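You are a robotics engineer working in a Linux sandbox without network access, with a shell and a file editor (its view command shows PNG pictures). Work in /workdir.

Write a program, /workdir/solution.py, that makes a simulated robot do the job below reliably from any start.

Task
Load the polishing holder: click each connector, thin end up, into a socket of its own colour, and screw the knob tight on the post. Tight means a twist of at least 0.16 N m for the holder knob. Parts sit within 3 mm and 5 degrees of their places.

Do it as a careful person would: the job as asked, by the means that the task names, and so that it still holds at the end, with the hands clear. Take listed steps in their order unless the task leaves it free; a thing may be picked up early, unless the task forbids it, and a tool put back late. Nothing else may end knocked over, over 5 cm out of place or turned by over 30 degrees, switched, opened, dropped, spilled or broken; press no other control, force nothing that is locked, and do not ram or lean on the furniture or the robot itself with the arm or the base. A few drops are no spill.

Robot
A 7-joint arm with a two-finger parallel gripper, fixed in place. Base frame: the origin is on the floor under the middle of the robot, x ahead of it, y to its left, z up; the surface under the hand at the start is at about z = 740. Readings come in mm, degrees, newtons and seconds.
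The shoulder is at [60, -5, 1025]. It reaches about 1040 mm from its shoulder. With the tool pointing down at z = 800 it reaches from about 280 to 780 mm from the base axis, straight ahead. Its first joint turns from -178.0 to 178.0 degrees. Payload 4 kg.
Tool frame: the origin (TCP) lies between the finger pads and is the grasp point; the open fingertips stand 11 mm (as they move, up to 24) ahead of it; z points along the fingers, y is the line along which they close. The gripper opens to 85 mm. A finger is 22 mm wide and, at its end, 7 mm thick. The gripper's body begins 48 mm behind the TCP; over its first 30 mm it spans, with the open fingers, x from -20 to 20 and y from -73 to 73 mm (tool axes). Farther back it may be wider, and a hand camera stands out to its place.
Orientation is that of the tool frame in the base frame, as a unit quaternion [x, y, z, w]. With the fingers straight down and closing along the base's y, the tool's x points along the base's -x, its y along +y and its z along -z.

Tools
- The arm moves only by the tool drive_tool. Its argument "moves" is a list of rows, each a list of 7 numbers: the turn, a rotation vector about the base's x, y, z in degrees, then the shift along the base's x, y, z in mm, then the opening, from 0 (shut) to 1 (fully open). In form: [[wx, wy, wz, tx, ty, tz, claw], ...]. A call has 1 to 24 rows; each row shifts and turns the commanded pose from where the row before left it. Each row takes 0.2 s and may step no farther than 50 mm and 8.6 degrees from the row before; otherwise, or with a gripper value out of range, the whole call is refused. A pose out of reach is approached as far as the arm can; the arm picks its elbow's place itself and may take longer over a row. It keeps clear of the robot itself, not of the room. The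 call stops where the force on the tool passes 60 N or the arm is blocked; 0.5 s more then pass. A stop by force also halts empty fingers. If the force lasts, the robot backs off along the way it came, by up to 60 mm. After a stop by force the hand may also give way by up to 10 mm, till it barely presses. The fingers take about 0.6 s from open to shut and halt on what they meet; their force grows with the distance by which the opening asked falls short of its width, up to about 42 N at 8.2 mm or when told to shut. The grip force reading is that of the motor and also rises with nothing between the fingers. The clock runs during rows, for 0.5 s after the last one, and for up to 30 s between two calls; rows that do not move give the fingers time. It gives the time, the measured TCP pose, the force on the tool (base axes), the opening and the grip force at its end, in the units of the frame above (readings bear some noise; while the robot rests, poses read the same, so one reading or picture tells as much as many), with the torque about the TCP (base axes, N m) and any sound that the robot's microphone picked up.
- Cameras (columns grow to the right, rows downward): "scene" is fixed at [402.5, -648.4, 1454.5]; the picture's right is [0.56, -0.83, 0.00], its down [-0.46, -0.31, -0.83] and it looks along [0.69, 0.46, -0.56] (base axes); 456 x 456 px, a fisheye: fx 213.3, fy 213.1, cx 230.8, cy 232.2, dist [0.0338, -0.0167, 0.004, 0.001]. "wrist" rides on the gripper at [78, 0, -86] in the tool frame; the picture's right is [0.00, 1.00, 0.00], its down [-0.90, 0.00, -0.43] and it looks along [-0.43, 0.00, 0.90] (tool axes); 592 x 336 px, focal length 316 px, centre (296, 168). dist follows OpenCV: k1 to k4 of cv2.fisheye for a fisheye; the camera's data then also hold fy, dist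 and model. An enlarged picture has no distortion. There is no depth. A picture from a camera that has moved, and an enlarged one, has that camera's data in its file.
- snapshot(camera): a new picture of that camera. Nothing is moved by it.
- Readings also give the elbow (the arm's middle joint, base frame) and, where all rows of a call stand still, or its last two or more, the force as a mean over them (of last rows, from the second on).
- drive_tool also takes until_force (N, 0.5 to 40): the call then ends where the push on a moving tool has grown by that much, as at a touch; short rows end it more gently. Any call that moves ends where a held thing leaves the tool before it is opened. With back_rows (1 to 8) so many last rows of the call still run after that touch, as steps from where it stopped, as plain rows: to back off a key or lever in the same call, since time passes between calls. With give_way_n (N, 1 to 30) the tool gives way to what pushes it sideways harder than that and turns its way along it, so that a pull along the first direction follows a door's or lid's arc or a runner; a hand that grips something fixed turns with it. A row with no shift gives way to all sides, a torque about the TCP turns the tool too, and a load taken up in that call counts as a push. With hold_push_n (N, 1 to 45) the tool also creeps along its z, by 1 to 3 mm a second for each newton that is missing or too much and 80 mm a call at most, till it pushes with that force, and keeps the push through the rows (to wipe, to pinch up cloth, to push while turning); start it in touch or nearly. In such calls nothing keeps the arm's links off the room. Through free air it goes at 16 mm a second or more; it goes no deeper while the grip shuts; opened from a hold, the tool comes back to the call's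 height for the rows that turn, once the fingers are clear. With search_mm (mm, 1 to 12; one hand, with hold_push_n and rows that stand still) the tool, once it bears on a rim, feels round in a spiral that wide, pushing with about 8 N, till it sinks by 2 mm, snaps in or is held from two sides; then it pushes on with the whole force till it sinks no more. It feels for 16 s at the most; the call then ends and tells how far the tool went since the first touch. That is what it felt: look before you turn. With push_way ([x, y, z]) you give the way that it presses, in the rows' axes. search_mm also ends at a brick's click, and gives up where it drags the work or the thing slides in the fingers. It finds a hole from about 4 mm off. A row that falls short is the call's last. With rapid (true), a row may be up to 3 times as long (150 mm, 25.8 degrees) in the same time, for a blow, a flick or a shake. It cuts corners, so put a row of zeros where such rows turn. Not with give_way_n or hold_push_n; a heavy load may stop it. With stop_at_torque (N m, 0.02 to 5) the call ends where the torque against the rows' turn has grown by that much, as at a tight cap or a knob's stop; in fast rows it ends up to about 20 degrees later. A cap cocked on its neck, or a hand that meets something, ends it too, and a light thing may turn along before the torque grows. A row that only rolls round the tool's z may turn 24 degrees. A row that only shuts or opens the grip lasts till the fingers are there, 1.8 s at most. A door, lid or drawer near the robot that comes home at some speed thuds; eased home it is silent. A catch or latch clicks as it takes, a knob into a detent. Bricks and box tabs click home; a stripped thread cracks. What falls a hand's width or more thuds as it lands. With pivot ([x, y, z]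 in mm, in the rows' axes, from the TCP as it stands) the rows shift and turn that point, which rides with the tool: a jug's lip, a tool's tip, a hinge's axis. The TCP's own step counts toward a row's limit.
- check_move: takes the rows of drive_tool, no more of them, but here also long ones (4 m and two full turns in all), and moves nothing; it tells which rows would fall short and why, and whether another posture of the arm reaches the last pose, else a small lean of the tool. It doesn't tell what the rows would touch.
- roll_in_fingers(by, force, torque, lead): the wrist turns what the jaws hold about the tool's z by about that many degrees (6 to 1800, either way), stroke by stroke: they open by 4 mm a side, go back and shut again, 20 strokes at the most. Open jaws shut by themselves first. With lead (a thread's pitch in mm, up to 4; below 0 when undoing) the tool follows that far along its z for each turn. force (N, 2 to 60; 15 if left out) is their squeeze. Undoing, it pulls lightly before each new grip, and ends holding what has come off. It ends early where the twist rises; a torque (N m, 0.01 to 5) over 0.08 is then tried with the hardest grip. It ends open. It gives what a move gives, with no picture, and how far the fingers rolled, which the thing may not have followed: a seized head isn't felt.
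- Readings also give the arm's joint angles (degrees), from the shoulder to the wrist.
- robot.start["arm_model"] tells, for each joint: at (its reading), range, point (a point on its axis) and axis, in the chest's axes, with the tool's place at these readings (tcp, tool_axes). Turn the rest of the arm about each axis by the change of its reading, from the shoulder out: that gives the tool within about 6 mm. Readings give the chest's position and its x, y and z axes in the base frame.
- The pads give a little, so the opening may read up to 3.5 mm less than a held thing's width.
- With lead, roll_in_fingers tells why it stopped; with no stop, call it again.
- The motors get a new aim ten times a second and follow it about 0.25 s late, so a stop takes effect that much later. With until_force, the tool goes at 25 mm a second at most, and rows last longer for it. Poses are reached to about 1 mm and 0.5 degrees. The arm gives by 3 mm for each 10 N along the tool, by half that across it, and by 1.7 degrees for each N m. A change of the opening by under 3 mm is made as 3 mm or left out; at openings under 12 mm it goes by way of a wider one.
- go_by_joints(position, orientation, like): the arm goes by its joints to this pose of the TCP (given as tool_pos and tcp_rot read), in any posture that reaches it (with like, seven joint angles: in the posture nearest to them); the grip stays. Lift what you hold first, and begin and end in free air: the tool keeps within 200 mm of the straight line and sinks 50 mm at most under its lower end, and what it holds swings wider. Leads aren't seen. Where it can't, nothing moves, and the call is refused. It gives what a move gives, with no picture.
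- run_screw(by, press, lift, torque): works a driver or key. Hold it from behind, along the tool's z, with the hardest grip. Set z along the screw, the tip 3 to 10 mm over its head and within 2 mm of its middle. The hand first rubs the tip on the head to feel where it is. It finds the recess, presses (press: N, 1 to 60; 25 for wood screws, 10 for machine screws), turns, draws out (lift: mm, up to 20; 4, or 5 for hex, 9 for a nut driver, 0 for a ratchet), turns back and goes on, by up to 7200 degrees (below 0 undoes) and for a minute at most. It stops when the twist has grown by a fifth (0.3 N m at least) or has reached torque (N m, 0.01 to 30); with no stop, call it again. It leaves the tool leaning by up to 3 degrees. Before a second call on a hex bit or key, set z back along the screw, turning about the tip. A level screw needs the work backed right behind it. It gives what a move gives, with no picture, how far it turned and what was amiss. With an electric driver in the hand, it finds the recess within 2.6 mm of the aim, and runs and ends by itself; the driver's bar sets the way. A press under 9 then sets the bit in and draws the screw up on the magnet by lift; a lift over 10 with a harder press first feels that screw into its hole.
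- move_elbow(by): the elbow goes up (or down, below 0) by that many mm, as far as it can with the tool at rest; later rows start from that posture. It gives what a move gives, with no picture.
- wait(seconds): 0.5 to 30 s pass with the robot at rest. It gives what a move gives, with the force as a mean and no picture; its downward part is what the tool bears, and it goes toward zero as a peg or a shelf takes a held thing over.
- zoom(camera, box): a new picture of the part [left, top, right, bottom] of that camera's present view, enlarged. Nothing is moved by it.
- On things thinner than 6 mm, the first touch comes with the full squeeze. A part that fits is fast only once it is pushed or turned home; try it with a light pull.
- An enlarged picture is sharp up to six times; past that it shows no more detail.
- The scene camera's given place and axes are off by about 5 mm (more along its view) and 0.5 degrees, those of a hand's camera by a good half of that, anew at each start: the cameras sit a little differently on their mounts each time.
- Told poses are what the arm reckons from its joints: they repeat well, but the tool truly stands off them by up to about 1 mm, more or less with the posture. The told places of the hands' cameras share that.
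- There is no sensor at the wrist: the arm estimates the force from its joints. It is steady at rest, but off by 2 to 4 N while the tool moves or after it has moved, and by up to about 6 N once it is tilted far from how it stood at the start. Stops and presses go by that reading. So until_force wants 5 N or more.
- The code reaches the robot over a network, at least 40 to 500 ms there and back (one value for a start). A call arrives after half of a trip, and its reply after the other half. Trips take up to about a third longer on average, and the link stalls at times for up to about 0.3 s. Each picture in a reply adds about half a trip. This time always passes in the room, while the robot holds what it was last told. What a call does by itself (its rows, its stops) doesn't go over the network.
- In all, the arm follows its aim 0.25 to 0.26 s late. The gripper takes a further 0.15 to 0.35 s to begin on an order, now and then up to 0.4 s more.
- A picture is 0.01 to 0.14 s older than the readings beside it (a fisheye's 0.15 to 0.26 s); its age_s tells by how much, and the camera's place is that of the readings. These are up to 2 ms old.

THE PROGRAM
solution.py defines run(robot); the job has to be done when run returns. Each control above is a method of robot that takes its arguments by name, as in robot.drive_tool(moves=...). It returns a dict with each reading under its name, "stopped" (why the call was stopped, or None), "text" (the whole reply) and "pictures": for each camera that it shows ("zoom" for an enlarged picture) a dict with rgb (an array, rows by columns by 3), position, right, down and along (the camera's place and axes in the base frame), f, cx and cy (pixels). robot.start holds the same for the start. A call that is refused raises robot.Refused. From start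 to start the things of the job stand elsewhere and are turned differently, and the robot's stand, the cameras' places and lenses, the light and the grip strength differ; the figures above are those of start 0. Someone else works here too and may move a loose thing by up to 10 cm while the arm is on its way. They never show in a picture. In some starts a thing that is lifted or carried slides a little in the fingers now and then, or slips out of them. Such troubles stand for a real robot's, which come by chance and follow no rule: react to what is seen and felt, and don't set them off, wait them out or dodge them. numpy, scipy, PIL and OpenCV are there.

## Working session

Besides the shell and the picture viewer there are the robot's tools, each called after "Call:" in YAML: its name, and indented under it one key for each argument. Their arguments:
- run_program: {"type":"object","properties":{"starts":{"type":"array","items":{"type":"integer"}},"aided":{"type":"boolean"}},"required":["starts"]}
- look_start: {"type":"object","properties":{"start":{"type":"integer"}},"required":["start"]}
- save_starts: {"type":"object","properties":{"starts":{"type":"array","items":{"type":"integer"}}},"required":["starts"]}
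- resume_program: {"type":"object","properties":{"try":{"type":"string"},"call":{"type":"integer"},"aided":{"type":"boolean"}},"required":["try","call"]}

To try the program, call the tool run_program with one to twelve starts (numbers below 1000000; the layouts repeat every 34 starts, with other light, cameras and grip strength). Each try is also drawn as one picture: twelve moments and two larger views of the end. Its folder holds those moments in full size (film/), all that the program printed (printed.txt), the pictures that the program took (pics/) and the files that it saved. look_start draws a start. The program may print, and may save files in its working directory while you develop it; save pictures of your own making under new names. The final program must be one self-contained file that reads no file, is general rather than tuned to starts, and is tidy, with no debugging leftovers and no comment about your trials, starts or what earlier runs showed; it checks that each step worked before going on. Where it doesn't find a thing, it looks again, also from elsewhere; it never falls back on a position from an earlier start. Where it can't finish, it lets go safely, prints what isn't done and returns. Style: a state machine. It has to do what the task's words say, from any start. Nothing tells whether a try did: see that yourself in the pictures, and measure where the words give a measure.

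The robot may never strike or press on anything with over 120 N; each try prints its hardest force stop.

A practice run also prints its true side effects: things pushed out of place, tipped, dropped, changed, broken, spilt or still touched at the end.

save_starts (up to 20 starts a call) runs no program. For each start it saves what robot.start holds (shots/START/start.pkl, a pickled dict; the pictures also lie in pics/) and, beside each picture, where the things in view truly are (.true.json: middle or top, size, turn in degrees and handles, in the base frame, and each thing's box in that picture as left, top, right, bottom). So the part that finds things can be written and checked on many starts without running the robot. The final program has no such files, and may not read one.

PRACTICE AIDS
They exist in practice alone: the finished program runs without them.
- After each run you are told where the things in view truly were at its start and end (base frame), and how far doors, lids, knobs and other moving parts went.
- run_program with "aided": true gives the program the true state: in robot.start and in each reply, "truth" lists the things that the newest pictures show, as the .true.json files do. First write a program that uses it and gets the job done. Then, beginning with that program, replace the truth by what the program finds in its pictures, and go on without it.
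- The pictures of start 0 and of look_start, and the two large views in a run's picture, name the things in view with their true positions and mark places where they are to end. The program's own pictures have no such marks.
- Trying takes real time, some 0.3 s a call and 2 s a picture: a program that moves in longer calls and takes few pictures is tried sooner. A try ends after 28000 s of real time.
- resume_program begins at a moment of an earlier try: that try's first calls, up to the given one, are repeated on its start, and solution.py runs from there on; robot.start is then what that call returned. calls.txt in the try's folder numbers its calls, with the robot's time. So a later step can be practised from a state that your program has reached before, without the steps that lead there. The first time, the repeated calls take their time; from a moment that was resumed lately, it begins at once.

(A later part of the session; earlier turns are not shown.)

```bash
cd /workdir && ls && cat core.py
```

```text
core.py
exp1.py
exp2.py
exp3.py
exp4.py
expbase.py
fit_holder.py
fit_rack.py
geo.py
last.sh
lib_explore.py
m2.py
mont.py
pics
runs
shots
solution.py
start0
state11.pkl
survey.py
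t_spot.py
v
import itertools

import cv2
import numpy as np
from scipy.optimize import least_squares
from scipy.spatial.transform import Rotation

# Sizes in mm. A part's x points away from the robot, its y along the line on
# which the fingers close, its z up.
TABLE_Z = 740.0
RING = 48.0 * np.array([[np.cos(a), np.sin(a), 0.0] for a in np.radians(np.arange(0, 360, 30))])
SOCKET = np.array([6.86, 7.70, 8.72])     # half length, half width, height
HOLDER_FLOOR = 18.0                       # socket floors over the table
POST_SHOULDER, POST_TOP = 36.1, 47.0      # over the socket floors
SLOTS = np.array([[0.0, 32.0 * (i - 2.5), 0.0] for i in range(6)])
POCKET = np.array([7.0, 7.84, 8.7])
RACK_PLATE = np.array([24.75, 97.75, 8.0])
BODY = np.array([3.65, 4.5, 25.2])
BOOT_RADII, CONNECTOR_LENGTH = (3.55, 2.15), 49.3
KNOB_RADIUS, KNOB_FLUTE = 15.35, 0.55
KNOB_HUB, KNOB_HEIGHT = 14.5, 28.0

FULL_OPENING = 85.0
WRIST_TO_TCP = 310.0


# ---------------------------------------------------------------- geometry

def turn(axis, degrees):
    return Rotation.from_euler(axis, degrees, degrees=True).as_matrix()


def frame(position=(0, 0, 0), rotation=np.eye(3)):
    pose = np.eye(4)
    pose[:3, :3], pose[:3, 3] = rotation, position
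    return pose


def twist(step):
    """The pose given by a shift and a rotation vector in degrees."""
    return frame(step[:3], Rotation.from_rotvec(step[3:6], degrees=True).as_matrix())


def standing(position, yaw):
    return frame(position, turn('z', yaw))


def apply(pose, points):
    return np.asarray(points, float) @ pose[:3, :3].T + pose[:3, 3]


def inverse(pose):
    return np.linalg.inv(pose)


def yaw_of(pose):
    return np.degrees(np.arctan2(-pose[0, 1], pose[1, 1]))


def difference(start, goal):
    """Shift and rotation vector (degrees) from one pose to another, in base axes."""
    spin = Rotation.from_matrix(goal[:3, :3] @ start[:3, :3].T).as_rotvec(degrees=True)
    return goal[:3, 3] - start[:3, 3], spin


def raised(pose, height):
    return frame((0, 0, height)) @ pose


def hand_axes(yaw, tilt):
    """Fingers down and leaning outward by tilt, with the camera on the outer side."""
    return turn('z', yaw) @ turn('y', -tilt) @ np.diag([1.0, -1.0, -1.0])


def fingertip(opening):
    """How far the fingertips stand ahead of the TCP."""
    return np.sqrt(57.0 ** 2 - (opening / 2 - 5) ** 2) - 32.8


# ------------------------------------------------------------ part outlines

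def block(foot, size):
    """Low and high corner of a block with this half length, half width and height."""
    return np.array([foot - size * [1, 1, 0], foot + size])


def block_edges(corners, eye, spacing=3.0, creases=False):
    """Points on a block's outline as seen from eye, each with its edge's direction."""
    faces = np.array([eye < corners[0], eye > corners[1]])
    rows = []
    for axis, a, b in itertools.product(range(3), (0, 1), (0, 1)):
        i, j = (axis + 1) % 3, (axis + 2) % 3
        seen = int(faces[a, i]) + int(faces[b, j])
        if seen == 1 or (seen == 2 and creases):
            low, high = corners[:, axis]
            count = max(2, int((high - low) / spacing))
            edge = np.zeros((count, 6))
            edge[:, axis] = np.linspace(low + 1.2, high - 1.2, count)
            edge[:, i], edge[:, j], edge[:, 3 + axis] = corners[a, i], corners[b, j], 1
            rows.append(edge)
    return np.vstack(rows)


def arc_edges(radius, height, angles):
    c, s, zero = np.cos(angles), np.sin(angles), 0 * angles
    return np.c_[radius * c, radius * s, zero + height, -s, c, zero]


def connector_blocks(foot):
    boot = np.array([BOOT_RADII[0] - 0.3, BOOT_RADII[0] - 0.3, CONNECTOR_LENGTH])
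    return [block(foot, BODY), block(foot, boot)]


def hidden(points, eye, blocks, shrink=0.05):
    """Which points lie behind one of the blocks."""
    blocks = np.array(blocks)
    way = eye - points
    way = np.where(abs(way) < 1e-9, 1e-9, way)[:, None]
    low = (blocks[None, :, 0] + shrink - points[:, None]) / way
    high = (blocks[None, :, 1] - shrink - points[:, None]) / way
    enter, leave = np.minimum(low, high).max(2), np.maximum(low, high).min(2)
    return (leave > np.maximum(enter, 0)).any(1)


def holder_outline(eye, filled=()):
    sockets = [block(place, SOCKET) for place in RING]
    edges = np.vstack([block_edges(socket, eye) for socket in sockets])
    blocks = sockets + [block(np.zeros(3), np.array([7, 7, POST_TOP]))]
    for socket in filled:
        blocks += connector_blocks(RING[socket])
    return edges[~hidden(edges[:, :3], eye, blocks)]


def rack_outline(eye):
    blocks = [block(place, POCKET) for place in SLOTS]
    plate = block(np.array([0, 0, -RACK_PLATE[2]]), RACK_PLATE)
    rim = block_edges(plate, eye, spacing=6.0)
    edges = np.vstack([block_edges(pocket, eye) for pocket in blocks] + [rim[rim[:, 2] > -0.1]])
    for place in SLOTS:
        blocks += connector_blocks(place)
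    return edges[~hidden(edges[:, :3], eye, blocks)]


def connector_outline(eye):
    body = block_edges(block(np.zeros(3), BODY), eye, spacing=1.0, creases=True)
    heights = np.linspace(BODY[2], CONNECTOR_LENGTH, 9)
    radii = np.linspace(*BOOT_RADII, 9)
    boot = [block(np.array([0, 0, z]), np.array([r, r, 3.0])) for z, r in zip(heights[:-1], radii)]
    side = np.array([-eye[1], eye[0], 0]) / np.hypot(eye[0], eye[1])
    flanks = [[*(sign * r * side + [0, 0, z]), 0, 0, 1]
              for z, r in zip(heights[2:-1], radii[2:-1]) for sign in (-1, 1)]
    tip = arc_edges(radii[-1], heights[-1], np.linspace(0, 2 * np.pi, 16, endpoint=False))
    return np.vstack([body[~hidden(body[:, :3], eye, boot)], flanks, tip])


def held_outline(eye):
    """What shows of a connector between the pads: its bevelled foot and its boot."""
    foot = [[BODY[0], y, 1.5, 0, 1, 0] for y in np.linspace(-3, 3, 12)]
    sides = [[BODY[0] - 0.3, y * (BODY[1] - 0.15), z, 0, 0, 1] for y in (-1, 1) for z in (3.5, 5, 6.5)]
    edges = connector_outline(eye)
    return np.vstack([foot, sides, edges[edges[:, 2] > BODY[2] + 1]])


def knob_outline(eye):
    angles = np.radians(np.arange(0, 360, 3.75))
    radii = KNOB_RADIUS + KNOB_FLUTE * np.cos(12 * angles)
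    facing = np.cos(angles) * eye[0] + np.sin(angles) * eye[1] > KNOB_RADIUS
    return arc_edges(radii, np.where(facing, KNOB_HUB, KNOB_HEIGHT - 2), angles)


def finger_blocks(opening):
    """The gripper's parts that can block the camera's view, in the tool frame."""
    tip, inner = fingertip(opening), opening / 2 - 1
    blocks = []
    for low, high in (([-12, inner, tip - 45], [12, inner + 9, tip + 1]),
                      ([-9, inner, tip - 45], [9, inner + 15.5, tip - 2]),
                      ([-20, inner, -70], [20, inner + 20, tip - 41]),
                      ([-15, inner, -70], [15, inner + 60, tip - 44])):
        corners = np.array([low, high], float)
        blocks += [corners, np.sort(corners * [1, -1, 1], axis=0)]
    return blocks


# ------------------------------------------------------------------ pictures

class View:
    """A picture from the wrist camera, with the camera's and the hand's pose."""

    def __init__(self, picture, mount_error, tool, opening):
        self.rgb = np.asarray(picture['rgb'])
        self.smooth = cv2.GaussianBlur(self.rgb.astype(np.float32), (0, 0), 0.9)
        axes = np.array([picture['right'], picture['down'], picture['along']]).T
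        self.told = frame(picture['position'], Rotation.from_matrix(axes).as_matrix())
        self.camera = self.told @ mount_error
        self.focal = picture['f']
        self.centre = np.array([picture['cx'], picture['cy']]) - 0.5
        self.tool, self.opening = tool, opening

    @property
    def eye(self):
        return self.camera[:3, 3]

    def project(self, points):
        local = (points - self.eye) @ self.camera[:3, :3]
        return self.focal * local[..., :2] / np.maximum(local[..., 2:], 1.0) + self.centre

    def scale(self, point):
        """Pixels per mm at a point."""
        return self.focal / max(1.0, (point - self.eye) @ self.camera[:3, 2])

    def inside(self, pixels, margin=0.0):
        size = np.array(self.rgb.shape[1::-1])
        return ((pixels >= margin) & (pixels <= size - 1 - margin)).all(-1)

    def behind_hand(self, points, held=()):
        back = inverse(self.tool)
        covered = hidden(apply(back, points), apply(back, self.eye), finger_blocks(self.opening))
        for pose, blocks in held:
            back = inverse(pose)
            covered |= hidden(apply(back, points), apply(back, self.eye), blocks, -1.0)
        return covered

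    def sample(self, pixels, image=None):
        pixels = np.asarray(pixels, np.float32)
        flat = pixels.reshape(-1, pixels.shape[-2], 2)
        colours = cv2.remap(self.smooth if image is None else image, flat[..., 0], flat[..., 1],
                            cv2.INTER_LINEAR, borderMode=cv2.BORDER_REPLICATE)
        return colours.reshape(*pixels.shape[:-1], -1)

    def normals(self, pose, edges):
        """Where the edges of a part at pose appear, and the way across them."""
        pixels = self.project(apply(pose, edges[:, :3]))
        along = self.project(apply(pose, edges[:, :3] + 0.1 * edges[:, 3:])) - pixels
        along /= np.linalg.norm(along, axis=1, keepdims=True) + 1e-9
        return pixels, along[:, ::-1] * [-1, 1]

    def contrast(self, pixels, normals):
        """Colour change per pixel across the edges."""
        return np.linalg.norm(self.sample(pixels + 0.5 * normals) - self.sample(pixels - 0.5 * normals), axis=-1)

    def nearest_edges(self, pixels, normals, reach):
        """The strongest edge within reach along each normal, and whether there is one."""
        steps = np.arange(-reach, reach + 0.01, 0.5)
        line = pixels[:, None] + normals[:, None] * steps[:, None]
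        along = (normals[:, ::-1] * [1, -1])[:, None]
        change = sum(self.contrast(line + k * along, normals[:, None]) for k in (-1, 0, 1)) / 3
        before, here, after = change[:, :-2], change[:, 1:-1], change[:, 2:]
        peaks = here * (here >= before) * (here >= after) * (1 - 0.5 * (steps[1:-1] / reach) ** 2)
        pick = np.arange(len(pixels)), peaks.argmax(1)
        curve = np.minimum(before[pick] - 2 * here[pick] + after[pick], -1e-6)
        offset = steps[1:-1][pick[1]] + np.clip(0.25 * (before[pick] - after[pick]) / curve, -0.5, 0.5)
        return pixels + normals * offset[:, None], (peaks[pick] > 2.5) & self.inside(pixels, 2)


class Fit:
    """A part's outline, matched to the edges in a view.

    freedom holds the expected error of the guess along and about the part's
    axes (mm, degrees); search is how far off it may be along them.
    """

    EDGE_NOISE = 0.15

    def __init__(self, view, outline, guess, freedom, search=(), held=None):
        self.view, self.outline, self.held = view, outline, held
        self.pose, self.match, self.count = guess, 0.0, 0
        self.scale = view.scale(guess[:3, 3])
        if len(self.visible_edges()) < 12:
            return
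        step = self.coarse_step(search) if search else np.zeros(6)
        weight = 1 / np.maximum(freedom, 1e-3)
        for reach in (1.5, 1.0, 0.7, 0.5):
            self.pose = guess @ twist(step)
            edges = self.visible_edges()
            if len(edges) < 12:
                return
            pixels, normals = view.normals(self.pose, edges)
            found, good = view.nearest_edges(pixels, normals, max(2, round(reach * self.scale)))
            self.points, self.found, self.across = edges[good, :3], found[good], normals[good]
            step = least_squares(lambda s: np.r_[self.costs(guess @ twist(s)), s * weight],
                                 step, x_scale=1 / weight, max_nfev=12).x
        self.pose, self.step = guess @ twist(step), step
        self.count = int((abs(self.errors(self.pose)) < max(0.35, 0.7 / self.scale)).sum())
        self.match = self.count / len(edges)

    def visible_edges(self):
        edges = self.outline(apply(inverse(self.pose), self.view.eye))
        points = apply(self.pose, edges[:, :3])
        seen = self.view.inside(self.view.project(points), 3)
        if self.held is not None:
            seen &= ~self.view.behind_hand(points, self.held)
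        return edges[seen]

    def coarse_step(self, search):
        """The step on a grid, given as (axis, range, spacing), that lays the outline on the most contrast."""
        edges = self.visible_edges()
        edges = edges[::max(1, len(edges) // 150)]
        _, normals = self.view.normals(self.pose, edges)
        grids = [np.arange(-span, span + 1e-6, spacing) for _, span, spacing in search]
        steps = np.zeros((np.prod([len(grid) for grid in grids]), 6))
        steps[:, [axis for axis, _, _ in search]] = list(itertools.product(*grids))
        spins = Rotation.from_rotvec(steps[:, 3:], degrees=True).as_matrix()
        points = np.einsum('kij,nj->kni', spins, edges[:, :3]) + steps[:, None, :3]
        pixels = self.view.project(apply(self.pose, points))
        contrast = self.view.contrast(pixels, normals * max(1.0, 0.7 * self.scale))
        return steps[np.minimum(contrast, 30).mean(1).argmax()]

    def errors(self, pose):
        """Distances in mm between the outline at pose and the edges found."""
        return ((self.view.project(apply(pose, self.points)) - self.found) * self.across).sum(1) / self.scale

    def costs(self, pose):
        errors = self.errors(pose) / max(self.EDGE_NOISE, 0.3 / self.scale)
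        return np.sign(errors) * np.sqrt(np.log1p(errors ** 2))


ON_TABLE = np.array([10, 10, 3, 0, 0, 10.0])


def calibrate(fits):
    """The error of the camera's mount, from fits of one part in several views."""
    mount_spread = np.array([3, 3, 3, 0.3, 0.3, 0.3])
    first = fits[0].pose

    def residuals(x):
        part = first @ standing(x[6:9], x[9])
        arm_errors = x[10:].reshape(-1, 3)
        costs = []
        for fit, arm_error in zip(fits, arm_errors):
            fit.view.camera = frame(arm_error) @ fit.view.told @ twist(x[:6])
            costs.append(fit.errors(part) / 0.2)
        return np.r_[np.concatenate(costs), x[:6] / mount_spread, x[10:] / 0.2]

    x = least_squares(residuals, np.zeros(10 + 3 * len(fits))).x
    x = least_squares(residuals, x, loss='soft_l1').x
    return x[:6], first @ standing(x[6:9], x[9]), abs(x[10:]).max()


# Colours as (log green/red, log blue/green) under white light.
HUES = {'blue': (0.55, 0.75), 'teal': (0.75, 0.0), 'beige': (-0.12, -0.27),
        'grey': (0.0, 0.0), 'table': (0.27, -0.16)}
COLOURS = ('blue', 'beige', 'teal')


def hue(rgb):
    return np.diff(np.log(np.asarray(rgb, np.float32) + 4), axis=-1)


def name_hues(hues, names=tuple(HUES)):
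    distances = np.linalg.norm(hues[..., None, :] - np.array([HUES[name] for name in names]), axis=-1)
    return np.array(names)[distances.argmin(-1)]


class TopView:
    """A picture redrawn as a map of a level plane, for finding parts anywhere in it."""

    CELL = 2.0

    def __init__(self, view, height):
        x, y = np.meshgrid(np.arange(250, 960, self.CELL), np.arange(-480, 600, self.CELL), indexing='ij')
        points = np.stack([x, y, 0 * x + height], -1)
        rows, columns = np.nonzero(view.inside(view.project(points)))
        self.points = points[rows.min():rows.max() + 1, columns.min():columns.max() + 1]
        pixels = view.project(self.points)
        covered = view.behind_hand(self.points.reshape(-1, 3)).reshape(pixels.shape[:2])
        self.seen = (view.inside(pixels) & ~covered).astype(np.float32)
        rgb = view.sample(pixels)
        hues, light = hue(rgb), np.log(rgb.mean(-1) + 4)
        table = self.seen > 0
        for width in (0.4, 0.2, 0.1):
            table_hue = np.median(hues[table], axis=0)
            table = (self.seen > 0) & (np.linalg.norm(hues - table_hue, axis=-1) < width)
        self.hues = hues - table_hue + HUES['table']
        self.light = light - np.median(light[table])
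        self.names = name_hues(self.hues)
        self.table = (np.linalg.norm(hues - table_hue, axis=-1) < 0.13) & (abs(self.light + 0.15) < 0.65)
        self.dark = ~self.table & (self.light < 0.05) & ((self.names == 'grey') | (self.light < -0.8))

    def share(self, feature, region, yaw, reach):
        """For each place, the share of a region around it, turned by yaw, that has a feature."""
        steps = np.arange(-reach, reach + 1e-6, self.CELL)
        grid = np.stack(np.meshgrid(steps, steps, indexing='ij'), -1) @ turn('z', yaw)[:2, :2]
        kernel = region(grid[..., 0], grid[..., 1]).astype(np.float32)
        kernel /= kernel.sum()
        total, seen = (cv2.filter2D(image, -1, kernel, borderType=cv2.BORDER_CONSTANT)
                       for image in (feature * self.seen, self.seen))
        return total / np.maximum(seen, 0.75)

    def peaks(self, score, yaws, least, apart):
        """Poses at which score(yaw) peaks, best first."""
        scores = np.array([score(yaw) for yaw in yaws])
        best, found = scores.max(0), []
        while best.max() > least:
            cell = np.unravel_index(best.argmax(), best.shape)
            found.append((self.points[cell], yaws[scores[:, cell[0], cell[1]].argmax()], best.max()))
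            best[np.linalg.norm(self.points - self.points[cell], axis=-1) < apart] = 0
        return found


def spot_holders(view):
    top = TopView(view, TABLE_Z + HOLDER_FLOOR + 5)
    coloured = np.isin(top.names, ('blue', 'teal')) & (top.light > -1.2)

    def sockets(x, y):
        return np.any([np.maximum(abs(x - a), abs(y - b)) < 7 for a, b, _ in RING], axis=0)

    def plate(x, y):
        return (np.maximum(abs(x), abs(y)) < 61) & (abs(x) + abs(y) < 108)

    def around(x, y):
        return abs(np.maximum(abs(x), abs(y)) - 78) < 5

    def score(yaw):
        ring = top.share(coloured, sockets, yaw, 62)
        ring -= top.share(coloured, lambda x, y: plate(x, y) & ~sockets(x, y), yaw, 80)
        shape = top.share(~top.table, plate, yaw, 80) * top.share(top.table, around, yaw, 110)
        return shape * np.clip(ring, 0, 1)

    return [(standing(place - [0, 0, 5], yaw), value)
            for place, yaw, value in top.peaks(score, np.arange(-45, 45, 3.0), 0.08, 100)]


def spot_racks(view):
    top = TopView(view, TABLE_Z + RACK_PLATE[2] - 2)

    def plate(x, y):
        return (abs(abs(x) - 17) < 6) & (abs(y) < 96)

    def sides(x, y):
        return (abs(abs(x) - 33) < 4) & (abs(y) < 96)

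    def ends(x, y):
        return (abs(x) < 24) & (abs(abs(y) - 106) < 5)

    def score(yaw):
        border = 0.7 * top.share(top.table, sides, yaw, 106) + 0.3 * top.share(top.table, ends, yaw, 114)
        return top.share(top.dark, plate, yaw, 102) * border

    return [(standing(place + [0, 0, 2], yaw), value)
            for place, yaw, value in top.peaks(score, np.arange(-90, 90, 3.0), 0.35, 60)]


def spot_knobs(view):
    top = TopView(view, TABLE_Z + 21)

    def score(yaw):
        return (top.share(top.dark, lambda x, y: np.hypot(x, y) < 15, yaw, 16) ** 2
                * top.share(top.table, lambda x, y: abs(np.hypot(x, y) - 24) < 4, yaw, 28))

    return [(standing(place - [0, 0, 21], yaw), value) for place, yaw, value in top.peaks(score, [0.0], 0.3, 30)]


# ----------------------------------------------------------------------- arm

class Blocked(Exception):
    """A move through free air did not get to its goal."""


class Arm:
    def __init__(self, robot):
        self.robot = robot
        self.reading = robot.start
        self.asked_opening = FULL_OPENING
        self.mount_error = np.eye(4)
        first = View(robot.start['pictures']['wrist'], np.eye(4), self.tool, FULL_OPENING)
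        self.mount, self.lens = inverse(self.tool) @ first.told, first

    @property
    def tool(self):
        return frame(self.reading['tool_pos'], Rotation.from_quat(self.reading['tcp_rot']).as_matrix())

    @property
    def opening(self):
        return self.reading['grip_width']

    @property
    def force(self):
        return np.array(self.reading.get('mean force', self.reading['ft_force']), float)

    def row(self, shift=(0, 0, 0), spin=(0, 0, 0)):
        return [float(v) for v in (*spin, *shift, self.asked_opening / FULL_OPENING)]

    def line(self, shift, spin=(0, 0, 0), stride=45.0):
        count = int(np.ceil(max(np.linalg.norm(shift) / stride, np.linalg.norm(spin) / 8.4, 1)))
        return [self.row(np.divide(shift, count), np.divide(spin, count))] * count

    def drive(self, rows, **options):
        for first in range(0, len(rows), 24):
            self.reading = self.robot.drive_tool(moves=rows[first:first + 24], **options)
            if self.reading['stopped']:
                break
        return self.reading['stopped']

    def go(self, *poses, stride=45.0, **options):
        """Through free air, by straight lines through the poses."""
        rows, start = [], self.tool
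        for pose in poses:
            rows += self.line(*difference(start, pose), stride) + [self.row()]
            start = pose
        stopped = self.drive(rows, **options)
        shift, spin = difference(self.tool, poses[-1])
        if not stopped and np.linalg.norm(shift) > 3:
            print('again',shift,spin)
            stopped = self.drive(self.line(shift, spin, stride) + [self.row()], **options)
            shift, spin = difference(self.tool, poses[-1])
        if np.linalg.norm(shift) > 4 or np.linalg.norm(spin) > 3:
            raise Blocked(stopped or 'the pose is out of reach')

    def settle(self, pose, tolerance=0.2, tries=3):
        """Takes out what a move has left of the way to pose."""
        for _ in range(tries):
            shift, spin = difference(self.tool, pose)
            if np.linalg.norm(shift) < tolerance and np.linalg.norm(spin) < 0.3:
                break
            self.drive(self.line(shift, spin) + [self.row()])

    def grip(self, opening):
        self.asked_opening = opening
        self.drive([self.row()] * 3)
        return self.opening

    def look(self, point=None, zoom=1.0):
        """A picture from the wrist, enlarged about a point if one is given."""
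        if point is None:
            picture = self.robot.snapshot(camera='wrist')['pictures']['wrist']
        else:
            self.lens.camera = self.tool @ self.mount @ self.mount_error
            size = np.array(self.lens.rgb.shape[1::-1], float)
            half = size / zoom / 2
            middle = np.clip(self.lens.project(np.asarray(point)), half, size - half)
            box = [float(v) for v in (*(middle - half), *(middle + half))]
            picture = self.robot.zoom(camera='wrist', box=box)['pictures']['zoom']
        return View(picture, self.mount_error, self.tool, self.opening)

    def viewpoint(self, point, yaw, tilt, distance):
        """The tool pose from which the camera looks at a point."""
        axes = hand_axes(yaw, tilt)
        return frame(point - axes @ apply(self.mount, (0, 0, distance)), axes)


def grasp_in_part(height, tilt, width):
    """The tool's pose in the frame of a part that the fingertips hold at this height."""
    axes = hand_axes(0, tilt)
    return frame(np.array([0, 0, height]) - axes[:, 2] * fingertip(width), axes)
```

```bash
cd /workdir && cat expbase.py && cat exp4.py && cat last.sh && cat t_spot.py
```

```text
import pickle
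np.set_printoptions(precision=2,suppress=True,linewidth=200)
def tr(robot,name): return [t for t in robot.snapshot(camera='wrist')['truth'] if t['name']==name]
def rd(a,tag):
    r=a.reading
    extra=[l for l in r['text'].split('\n') if l.split(':')[0] not in ('clock','tool_pos','tcp_rot','ft_force','wrist_torque','grip_width','gripper_force','joint angles','elbow','chest position','chest axes','mean force',"joints allow a turn about the tool's z of")]
    print(tag,r['clock'],r['tool_pos'],'F',r['ft_force'],'T',r['wrist_torque'],'g',r['grip_width'],r['gripper_force'],extra)
def flip(a,p=(500,0,1050),tilt=15):
    a.reading=a.robot.go_by_joints(position=list(map(float,p)),orientation=Rotation.from_matrix(hand_axes(0,tilt)).as_quat().tolist(),like=[0,20,0,90,0,70,0])
def drawfit(f,name,sc=1.5):
    v=f.view; im=cv2.resize(v.rgb,None,fx=sc,fy=sc,interpolation=cv2.INTER_CUBIC)
    for Q,c,r in((v.project(apply(f.pose,f.visible_edges()[:,:3])),(255,0,0),20),(getattr(f,'found',[]),(255,255,0),12)):
        for u in Q: cv2.circle(im,tuple(((u+.5)*sc*16-8).astype(int).tolist()),r,c,-1,cv2.LINE_AA,4)
    if name: cv2.imwrite(name,im[...,::-1])
    return im
def calib(a,H):
    fits=[]
    for yaw,tilt in [(0,35),(-50,15),(50,15),(0,10)]:
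        a.go(a.viewpoint(H[:3,3],yaw,tilt,230)); a.drive([a.row()])
        v=a.look(H[:3,3],1.8); f=Fit(v,holder_outline,H,ON_TABLE,[(0,6,.75),(1,6,.75),(2,4,2)],held=()); fits.append(f)
        print('calib',f.pose[:3,3],yaw_of(f.pose),f.match,a.reading['joint angles'])
    x,H,e=calibrate(fits); print('mount',x,H[:3,3],yaw_of(H),e); a.mount_error=twist(x)
    return H
def resumed(robot):
    if 'wrist' not in robot.start.get('pictures',{}):
        r=robot.wait(seconds=.5); r['pictures']=robot.snapshot(camera='wrist')['pictures']; robot.start=r
    a=Arm(robot); a.asked_opening=a.opening; return a
def run(robot):
    a=resumed(robot)
    def st(t):
        r=a.reading; print(t,'yaw %.1f'%yaw_of(a.tool),r['tool_pos'],'F',a.force,'T',r['wrist_torque'],'g',r['grip_width'],'j7',r['joint angles'][6],[l[:70] for l in r['text'].split('\n') if 'heard' in l or 'stopped' in l])
    def truth(): print([(t['centre'][2],t['yaw']) for t in robot.zoom(camera='wrist',box=[148,100,444,268])['truth'] if t['name'] in('holder knob','polishing holder')])
    a.drive(a.line((0,0,0),(0,0,90))+[a.row()]*2); st('back')
    for k in range(3): a.drive([a.row(spin=(0,0,-2)),a.row(),a.row()]); st('free')
    a.grip(0); st('grip'); truth()
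    for k in range(24):
        a.drive([a.row(spin=(0,0,-(1 if k<6 else 3))),a.row(),a.row()]); st('turn')
        if k%4==3: truth()
        if k in(7,13): a.grip(40); st('open'); a.grip(0); st('shut')
    a.grip(45); st('open'); truth()
#!/bin/bash
# newest run dir
ls -d /workdir/runs/*_start* | sort -V | tail -${1:-1}
import pickle,json,time,sys
exec(open('core.py').read())
np.set_printoptions(precision=1,suppress=True)
for s in range(36):
    d=pickle.load(open(f'shots/{s}/start.pkl','rb'))
    T=[t for k in(s,s+34,s-34) if 0<=k<36 for c in('scene','wrist') for t in json.load(open(f'shots/{k}/pics/000_{c}.true.json'))['things']]
    v=View(d['pictures']['wrist'],np.eye(4),frame(d['tool_pos'],Rotation.from_quat(d['tcp_rot']).as_matrix()),85)
    out=f'{s}:'; t0=time.time()
    for name,fn in(('polishing holder',spot_holders),('connector rack',spot_racks),('holder knob',spot_knobs)):
        tt={tuple(t['centre']):t for t in T if t['name']==name}; F=fn(v); out+=' | '
        used=set()
        for p,val in F:
            e=[(np.hypot(*(p[:2,3]-c[:2])),c) for c in tt]; dd,c=min(e) if e else (999,None)
            if dd<40: used.add(c); out+=f' ok({val:.2f},{dd:.0f}mm,{(yaw_of(p)-tt[c]["yaw"]-90+90)%180-90 if name!="holder knob" else 0:.0f})'
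            else: out+=f' ??({val:.2f},{p[0,3]:.0f},{p[1,3]:.0f})'
        for c in tt:
            P=np.array([c],float)
            if c not in used and v.inside(v.project(P),10)[0] and not v.behind_hand(P)[0]: out+=' MISS'
    print(out)
print(time.time()-t0)
```

```bash
cd /workdir && cat exp3.py; echo -------; cat exp2.py; ls runs | tail -30; ls runs/$(ls runs | tail -1); cat shots/12/pics/000_wrist.true.json | head -c 1500
```

```text
def run(robot):
    a=Arm(robot); T=robot.start['truth']; flip(a)
    t=[t for t in T if t['name']=='polishing holder'][0]
    H=standing([*t['centre'][:2],758],t['yaw']+90); H=calib(a,H)
    t=[t for t in T if t['name']=='holder knob'][0]
    K=standing([*t['centre'][:2],740],0)
    for yaw,tilt in[(0,55),(40,25)]:
        a.go(a.viewpoint(apply(K,(0,0,14)),yaw,tilt,230)); f=Fit(a.look(apply(K,(0,0,14)),5),knob_outline,K,np.array([5,5,.01,0,0,0]),[(0,4,.5),(1,4,.5)]); print('knob',f.pose[:3,3],f.match); drawfit(f,f'knob{tilt}.png')
    G=grasp_in_part(17,0,31); a.asked_opening=50
    a.go(raised(K@G,60)); f=Fit(a.look(apply(K,(0,0,14)),3),knob_outline,K,np.array([5,5,.01,0,0,0]),[(0,4,.5),(1,4,.5)],held=()); K=f.pose; print('knob',f.pose[:3,3],f.match); drawfit(f,f'knob0.png')
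    a.go(K@G,stride=20); rd(a,'down'); a.grip(0); rd(a,'grip'); inhand=inverse(a.tool)@K
    S=H@frame((0,0,POST_TOP))
    a.go(raised(a.tool,100),raised(S,35)@inverse(inhand),raised(S,6)@inverse(inhand)); rd(a,'hover')
    C=a.tool@inhand; f=Fit(a.look(apply(C,(0,0,14)),3),knob_outline,C,np.array([5,5,.01,0,0,0]),[(0,2,.5),(1,2,.5)],held=()); print('held',f.step,f.match); drawfit(f,'knobheld.png')
    foot=lambda:apply(inverse(S)@a.tool@inhand,(0,0,0))
    a.go(raised(S,2)@inverse(inhand)); rd(a,f'{foot()}')
    a.drive(a.line((0,0,-14),stride=2),until_force=5); rd(a,f'touch {foot()}')
    a.drive(a.line((-.5,0,-3))+[a.row()]*2); rd(a,f'press {foot()}')
    pickle.dump((S,inhand,a.mount_error),open('state.pkl','wb'))
    for k in range(4):
        a.reading=robot.roll_in_fingers(by=1080,force=15,torque=0.22,lead=1.25); rd(a,f'roll {foot()}')
        print(a.reading['joint angles'],[t for t in robot.zoom(camera='wrist',box=[148,100,444,268])['truth'] if t['name'] in('holder knob','polishing holder')])
        if 'twist' in a.reading['text']: break
    a.asked_opening=50; a.go(raised(a.tool,60))
-------
def run(robot):
    a=Arm(robot); T=robot.start['truth']; flip(a)
    t=[t for t in T if t['name']=='polishing holder'][0]
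    H=standing([*t['centre'][:2],758],t['yaw']+90); H=calib(a,H)
    t=[t for t in T if t['name']=='connector rack'][0]
    K=standing([*t['centre'][:2],748],t['yaw']+90)
    G=grasp_in_part(15,15,9); filled=[]
    for slot,sock in [(0,0),(1,2)]:
        a.asked_opening=20
        g=K@frame(SLOTS[slot])@G
        a.go(raised(g,100),raised(g,45))
        K[2,3]=H[2,3]-10
        f=Fit(a.look(apply(K,SLOTS[slot]),1.5),rack_outline,K,np.array([10,10,.1,0,0,10]),[(0,4,.75),(1,4,.75)],held=()); K=f.pose; print('rack',K[:3,3],yaw_of(K),f.match)
        C=K@frame(SLOTS[slot]); g=C@G
        a.go(g,stride=20)
        def conn(C,tag):
            f=Fit(a.look(apply(C,(0,0,25)),4),held_outline,C,np.array([2,1,.01,.7,3,.01]),[(0,1.5,.25),(1,1,.25),(3,1,1),(4,2,.5)]); print('conn',tag,f.step,round(f.match,2)); drawfit(f,f'conn{slot}{tag}.png'); return f.pose
        conn(C,'before')
        a.grip(0); conn(C,'grip'); inhand=inverse(a.tool)@C
        a.go(raised(a.tool,80),stride=20)
        S=H@frame(RING[sock]); a.go(raised(S,70)@inverse(inhand),raised(S,18)@inverse(inhand))
        C=conn(a.tool@inhand,'hover'); inhand=inverse(a.tool)@C
        f=Fit(a.look(H[:3,3],1.3),lambda e:holder_outline(e,filled),H,ON_TABLE,held=[(C,connector_blocks(np.zeros(3)))]); H=f.pose; print('holder',H[:3,3],yaw_of(H),f.match)
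        S=H@frame(RING[sock])
        foot=lambda:apply(inverse(S)@a.tool@inhand,(0,0,0))
        def st(t): print(t,'foot',foot(),'rot',difference(S,a.tool@inhand)[1],'F',a.force,[l[:60] for l in a.reading['text'].split('\n') if 'click' in l or 'sound' in l or 'heard' in l])
        def aim(dx,dy,n=2):
            g=S@frame((dx,dy,11))@inverse(inhand)
            for k in range(n):
                sh,sp=difference(a.tool,g)
                a.drive(a.line(sh+[0,0,5],sp if k==0 and np.linalg.norm(sp)>.6 else [0,0,0])+[a.row(),a.row((0,0,-2.5)),a.row((0,0,-2.5)),a.row()])
                e=foot()-[dx,dy,11]; print('   e',e,end='')
                if np.hypot(*e[:2])<.15: break
        offs=[(0,0),(.4,0),(-.4,0),(.8,0),(-.8,0),(1.3,0),(-1.3,0),(0,.4),(0,-.4),(0,.8),(0,-.8),(0,1.3),(0,-1.3)] if slot==0 else [(0,0),(.5,0),(-.5,0),(0,.5),(0,-.5)]
        for dx,dy in offs:
            aim(dx,dy)
            a.drive(a.line((0,0,-18),stride=2),until_force=5); st(f'{dx} {dy}')
            a.go(raised(a.tool,14-foot()[2]))
        C=conn(a.tool@inhand,'after'); inhand=inverse(a.tool)@C
        aim(0,0,3); F0=a.force; a.drive(a.line((0,0,-18),stride=2),until_force=5); st('touch'); tot=np.zeros(3)
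        for k in range(14):
            dF=a.force-F0; d=np.array([-.7,0,-3.])+np.r_[np.clip(dF[:2]*.25,-1,1),0]; tot+=d
            a.drive([a.row(d),a.row(),a.row()]); st(f'push {tot}')
            if 'click' in a.reading['text'] or dF[2]>32: break
        a.drive(a.line(-tot*.8)+[a.row()]*2); st('unload')
        a.grip(14); st('open')
        a.go(raised(a.tool,60),stride=15); filled.append(sock)
    a.go(a.viewpoint(H[:3,3],0,35,230)); a.look(H[:3,3],2)
002_start1
004_start6
005_start6
006_start11
007_start11
008_start11
009_start11
010_start11
011_start11
calls.txt
film
film.png
pics
printed.txt
solution.py
{"time_s": 0.0, "things": [{"name": "polishing holder", "centre": [807.0, 52.0, 772.0], "size": [132.0, 132.0, 65.0], "yaw": -81.0, "tilt": 0, "foot_top_z": [740.0, 805.0], "box": [165, 318, 192, 336]}, {"name": "blue connector", "centre": [664.0, 141.0, 772.0], "size": [9.0, 7.0, 49.0], "yaw": -91.0, "tilt": 0, "foot_top_z": [748.0, 797.0], "box": [187, 293, 198, 316]}, {"name": "teal connector", "centre": [668.0, 269.0, 772.0], "size": [9.0, 7.0, 49.0], "yaw": -91.0, "tilt": 0, "foot_top_z": [748.0, 797.0], "box": [263, 295, 269, 317]}, {"name": "blue connector", "centre": [665.0, -46.0, 772.0], "size": [9.0, 7.0, 49.0], "yaw": -87.0, "tilt": 0, "foot_top_z": [748.0, 797.0], "box": [84, 293, 96, 302]}, {"name": "beige connector", "centre": [667.0, 237.0, 772.0], "size": [9.0, 7.0, 49.0], "yaw": -91.0, "tilt": 0, "foot_top_z": [748.0, 797.0], "box": [244, 295, 251, 317]}, {"name": "teal connector", "centre": [664.0, 109.0, 772.0], "size": [9.0, 7.0, 49.0], "yaw": -91.0, "tilt": 0, "foot_top_z": [748.0, 797.0]}, {"name": "blue connector", "centre": [669.0, -110.0, 772.0], "size": [9.0, 7.0, 49.0], "yaw": -87.0, "tilt": 0, "foot_top_z": [748.0, 797.0], "box": [41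, 294, 62, 317]}, {"name": "beige connector", "centre": [666.0, 205.0, 772.0], "size": [9.0, 7.0, 49.0], "yaw": -91.0, "tilt": 0, "foot_top_z": [748.0, 797.0], "box": [225, 294, 234, 316]}, {"name": "blue connector", "centre": [665.0, 173.0, 772.0], "size": [9.0, 7.0, 49.0], "yaw": -91.0, "tilt": 0, "foot_top_z": [748.
```

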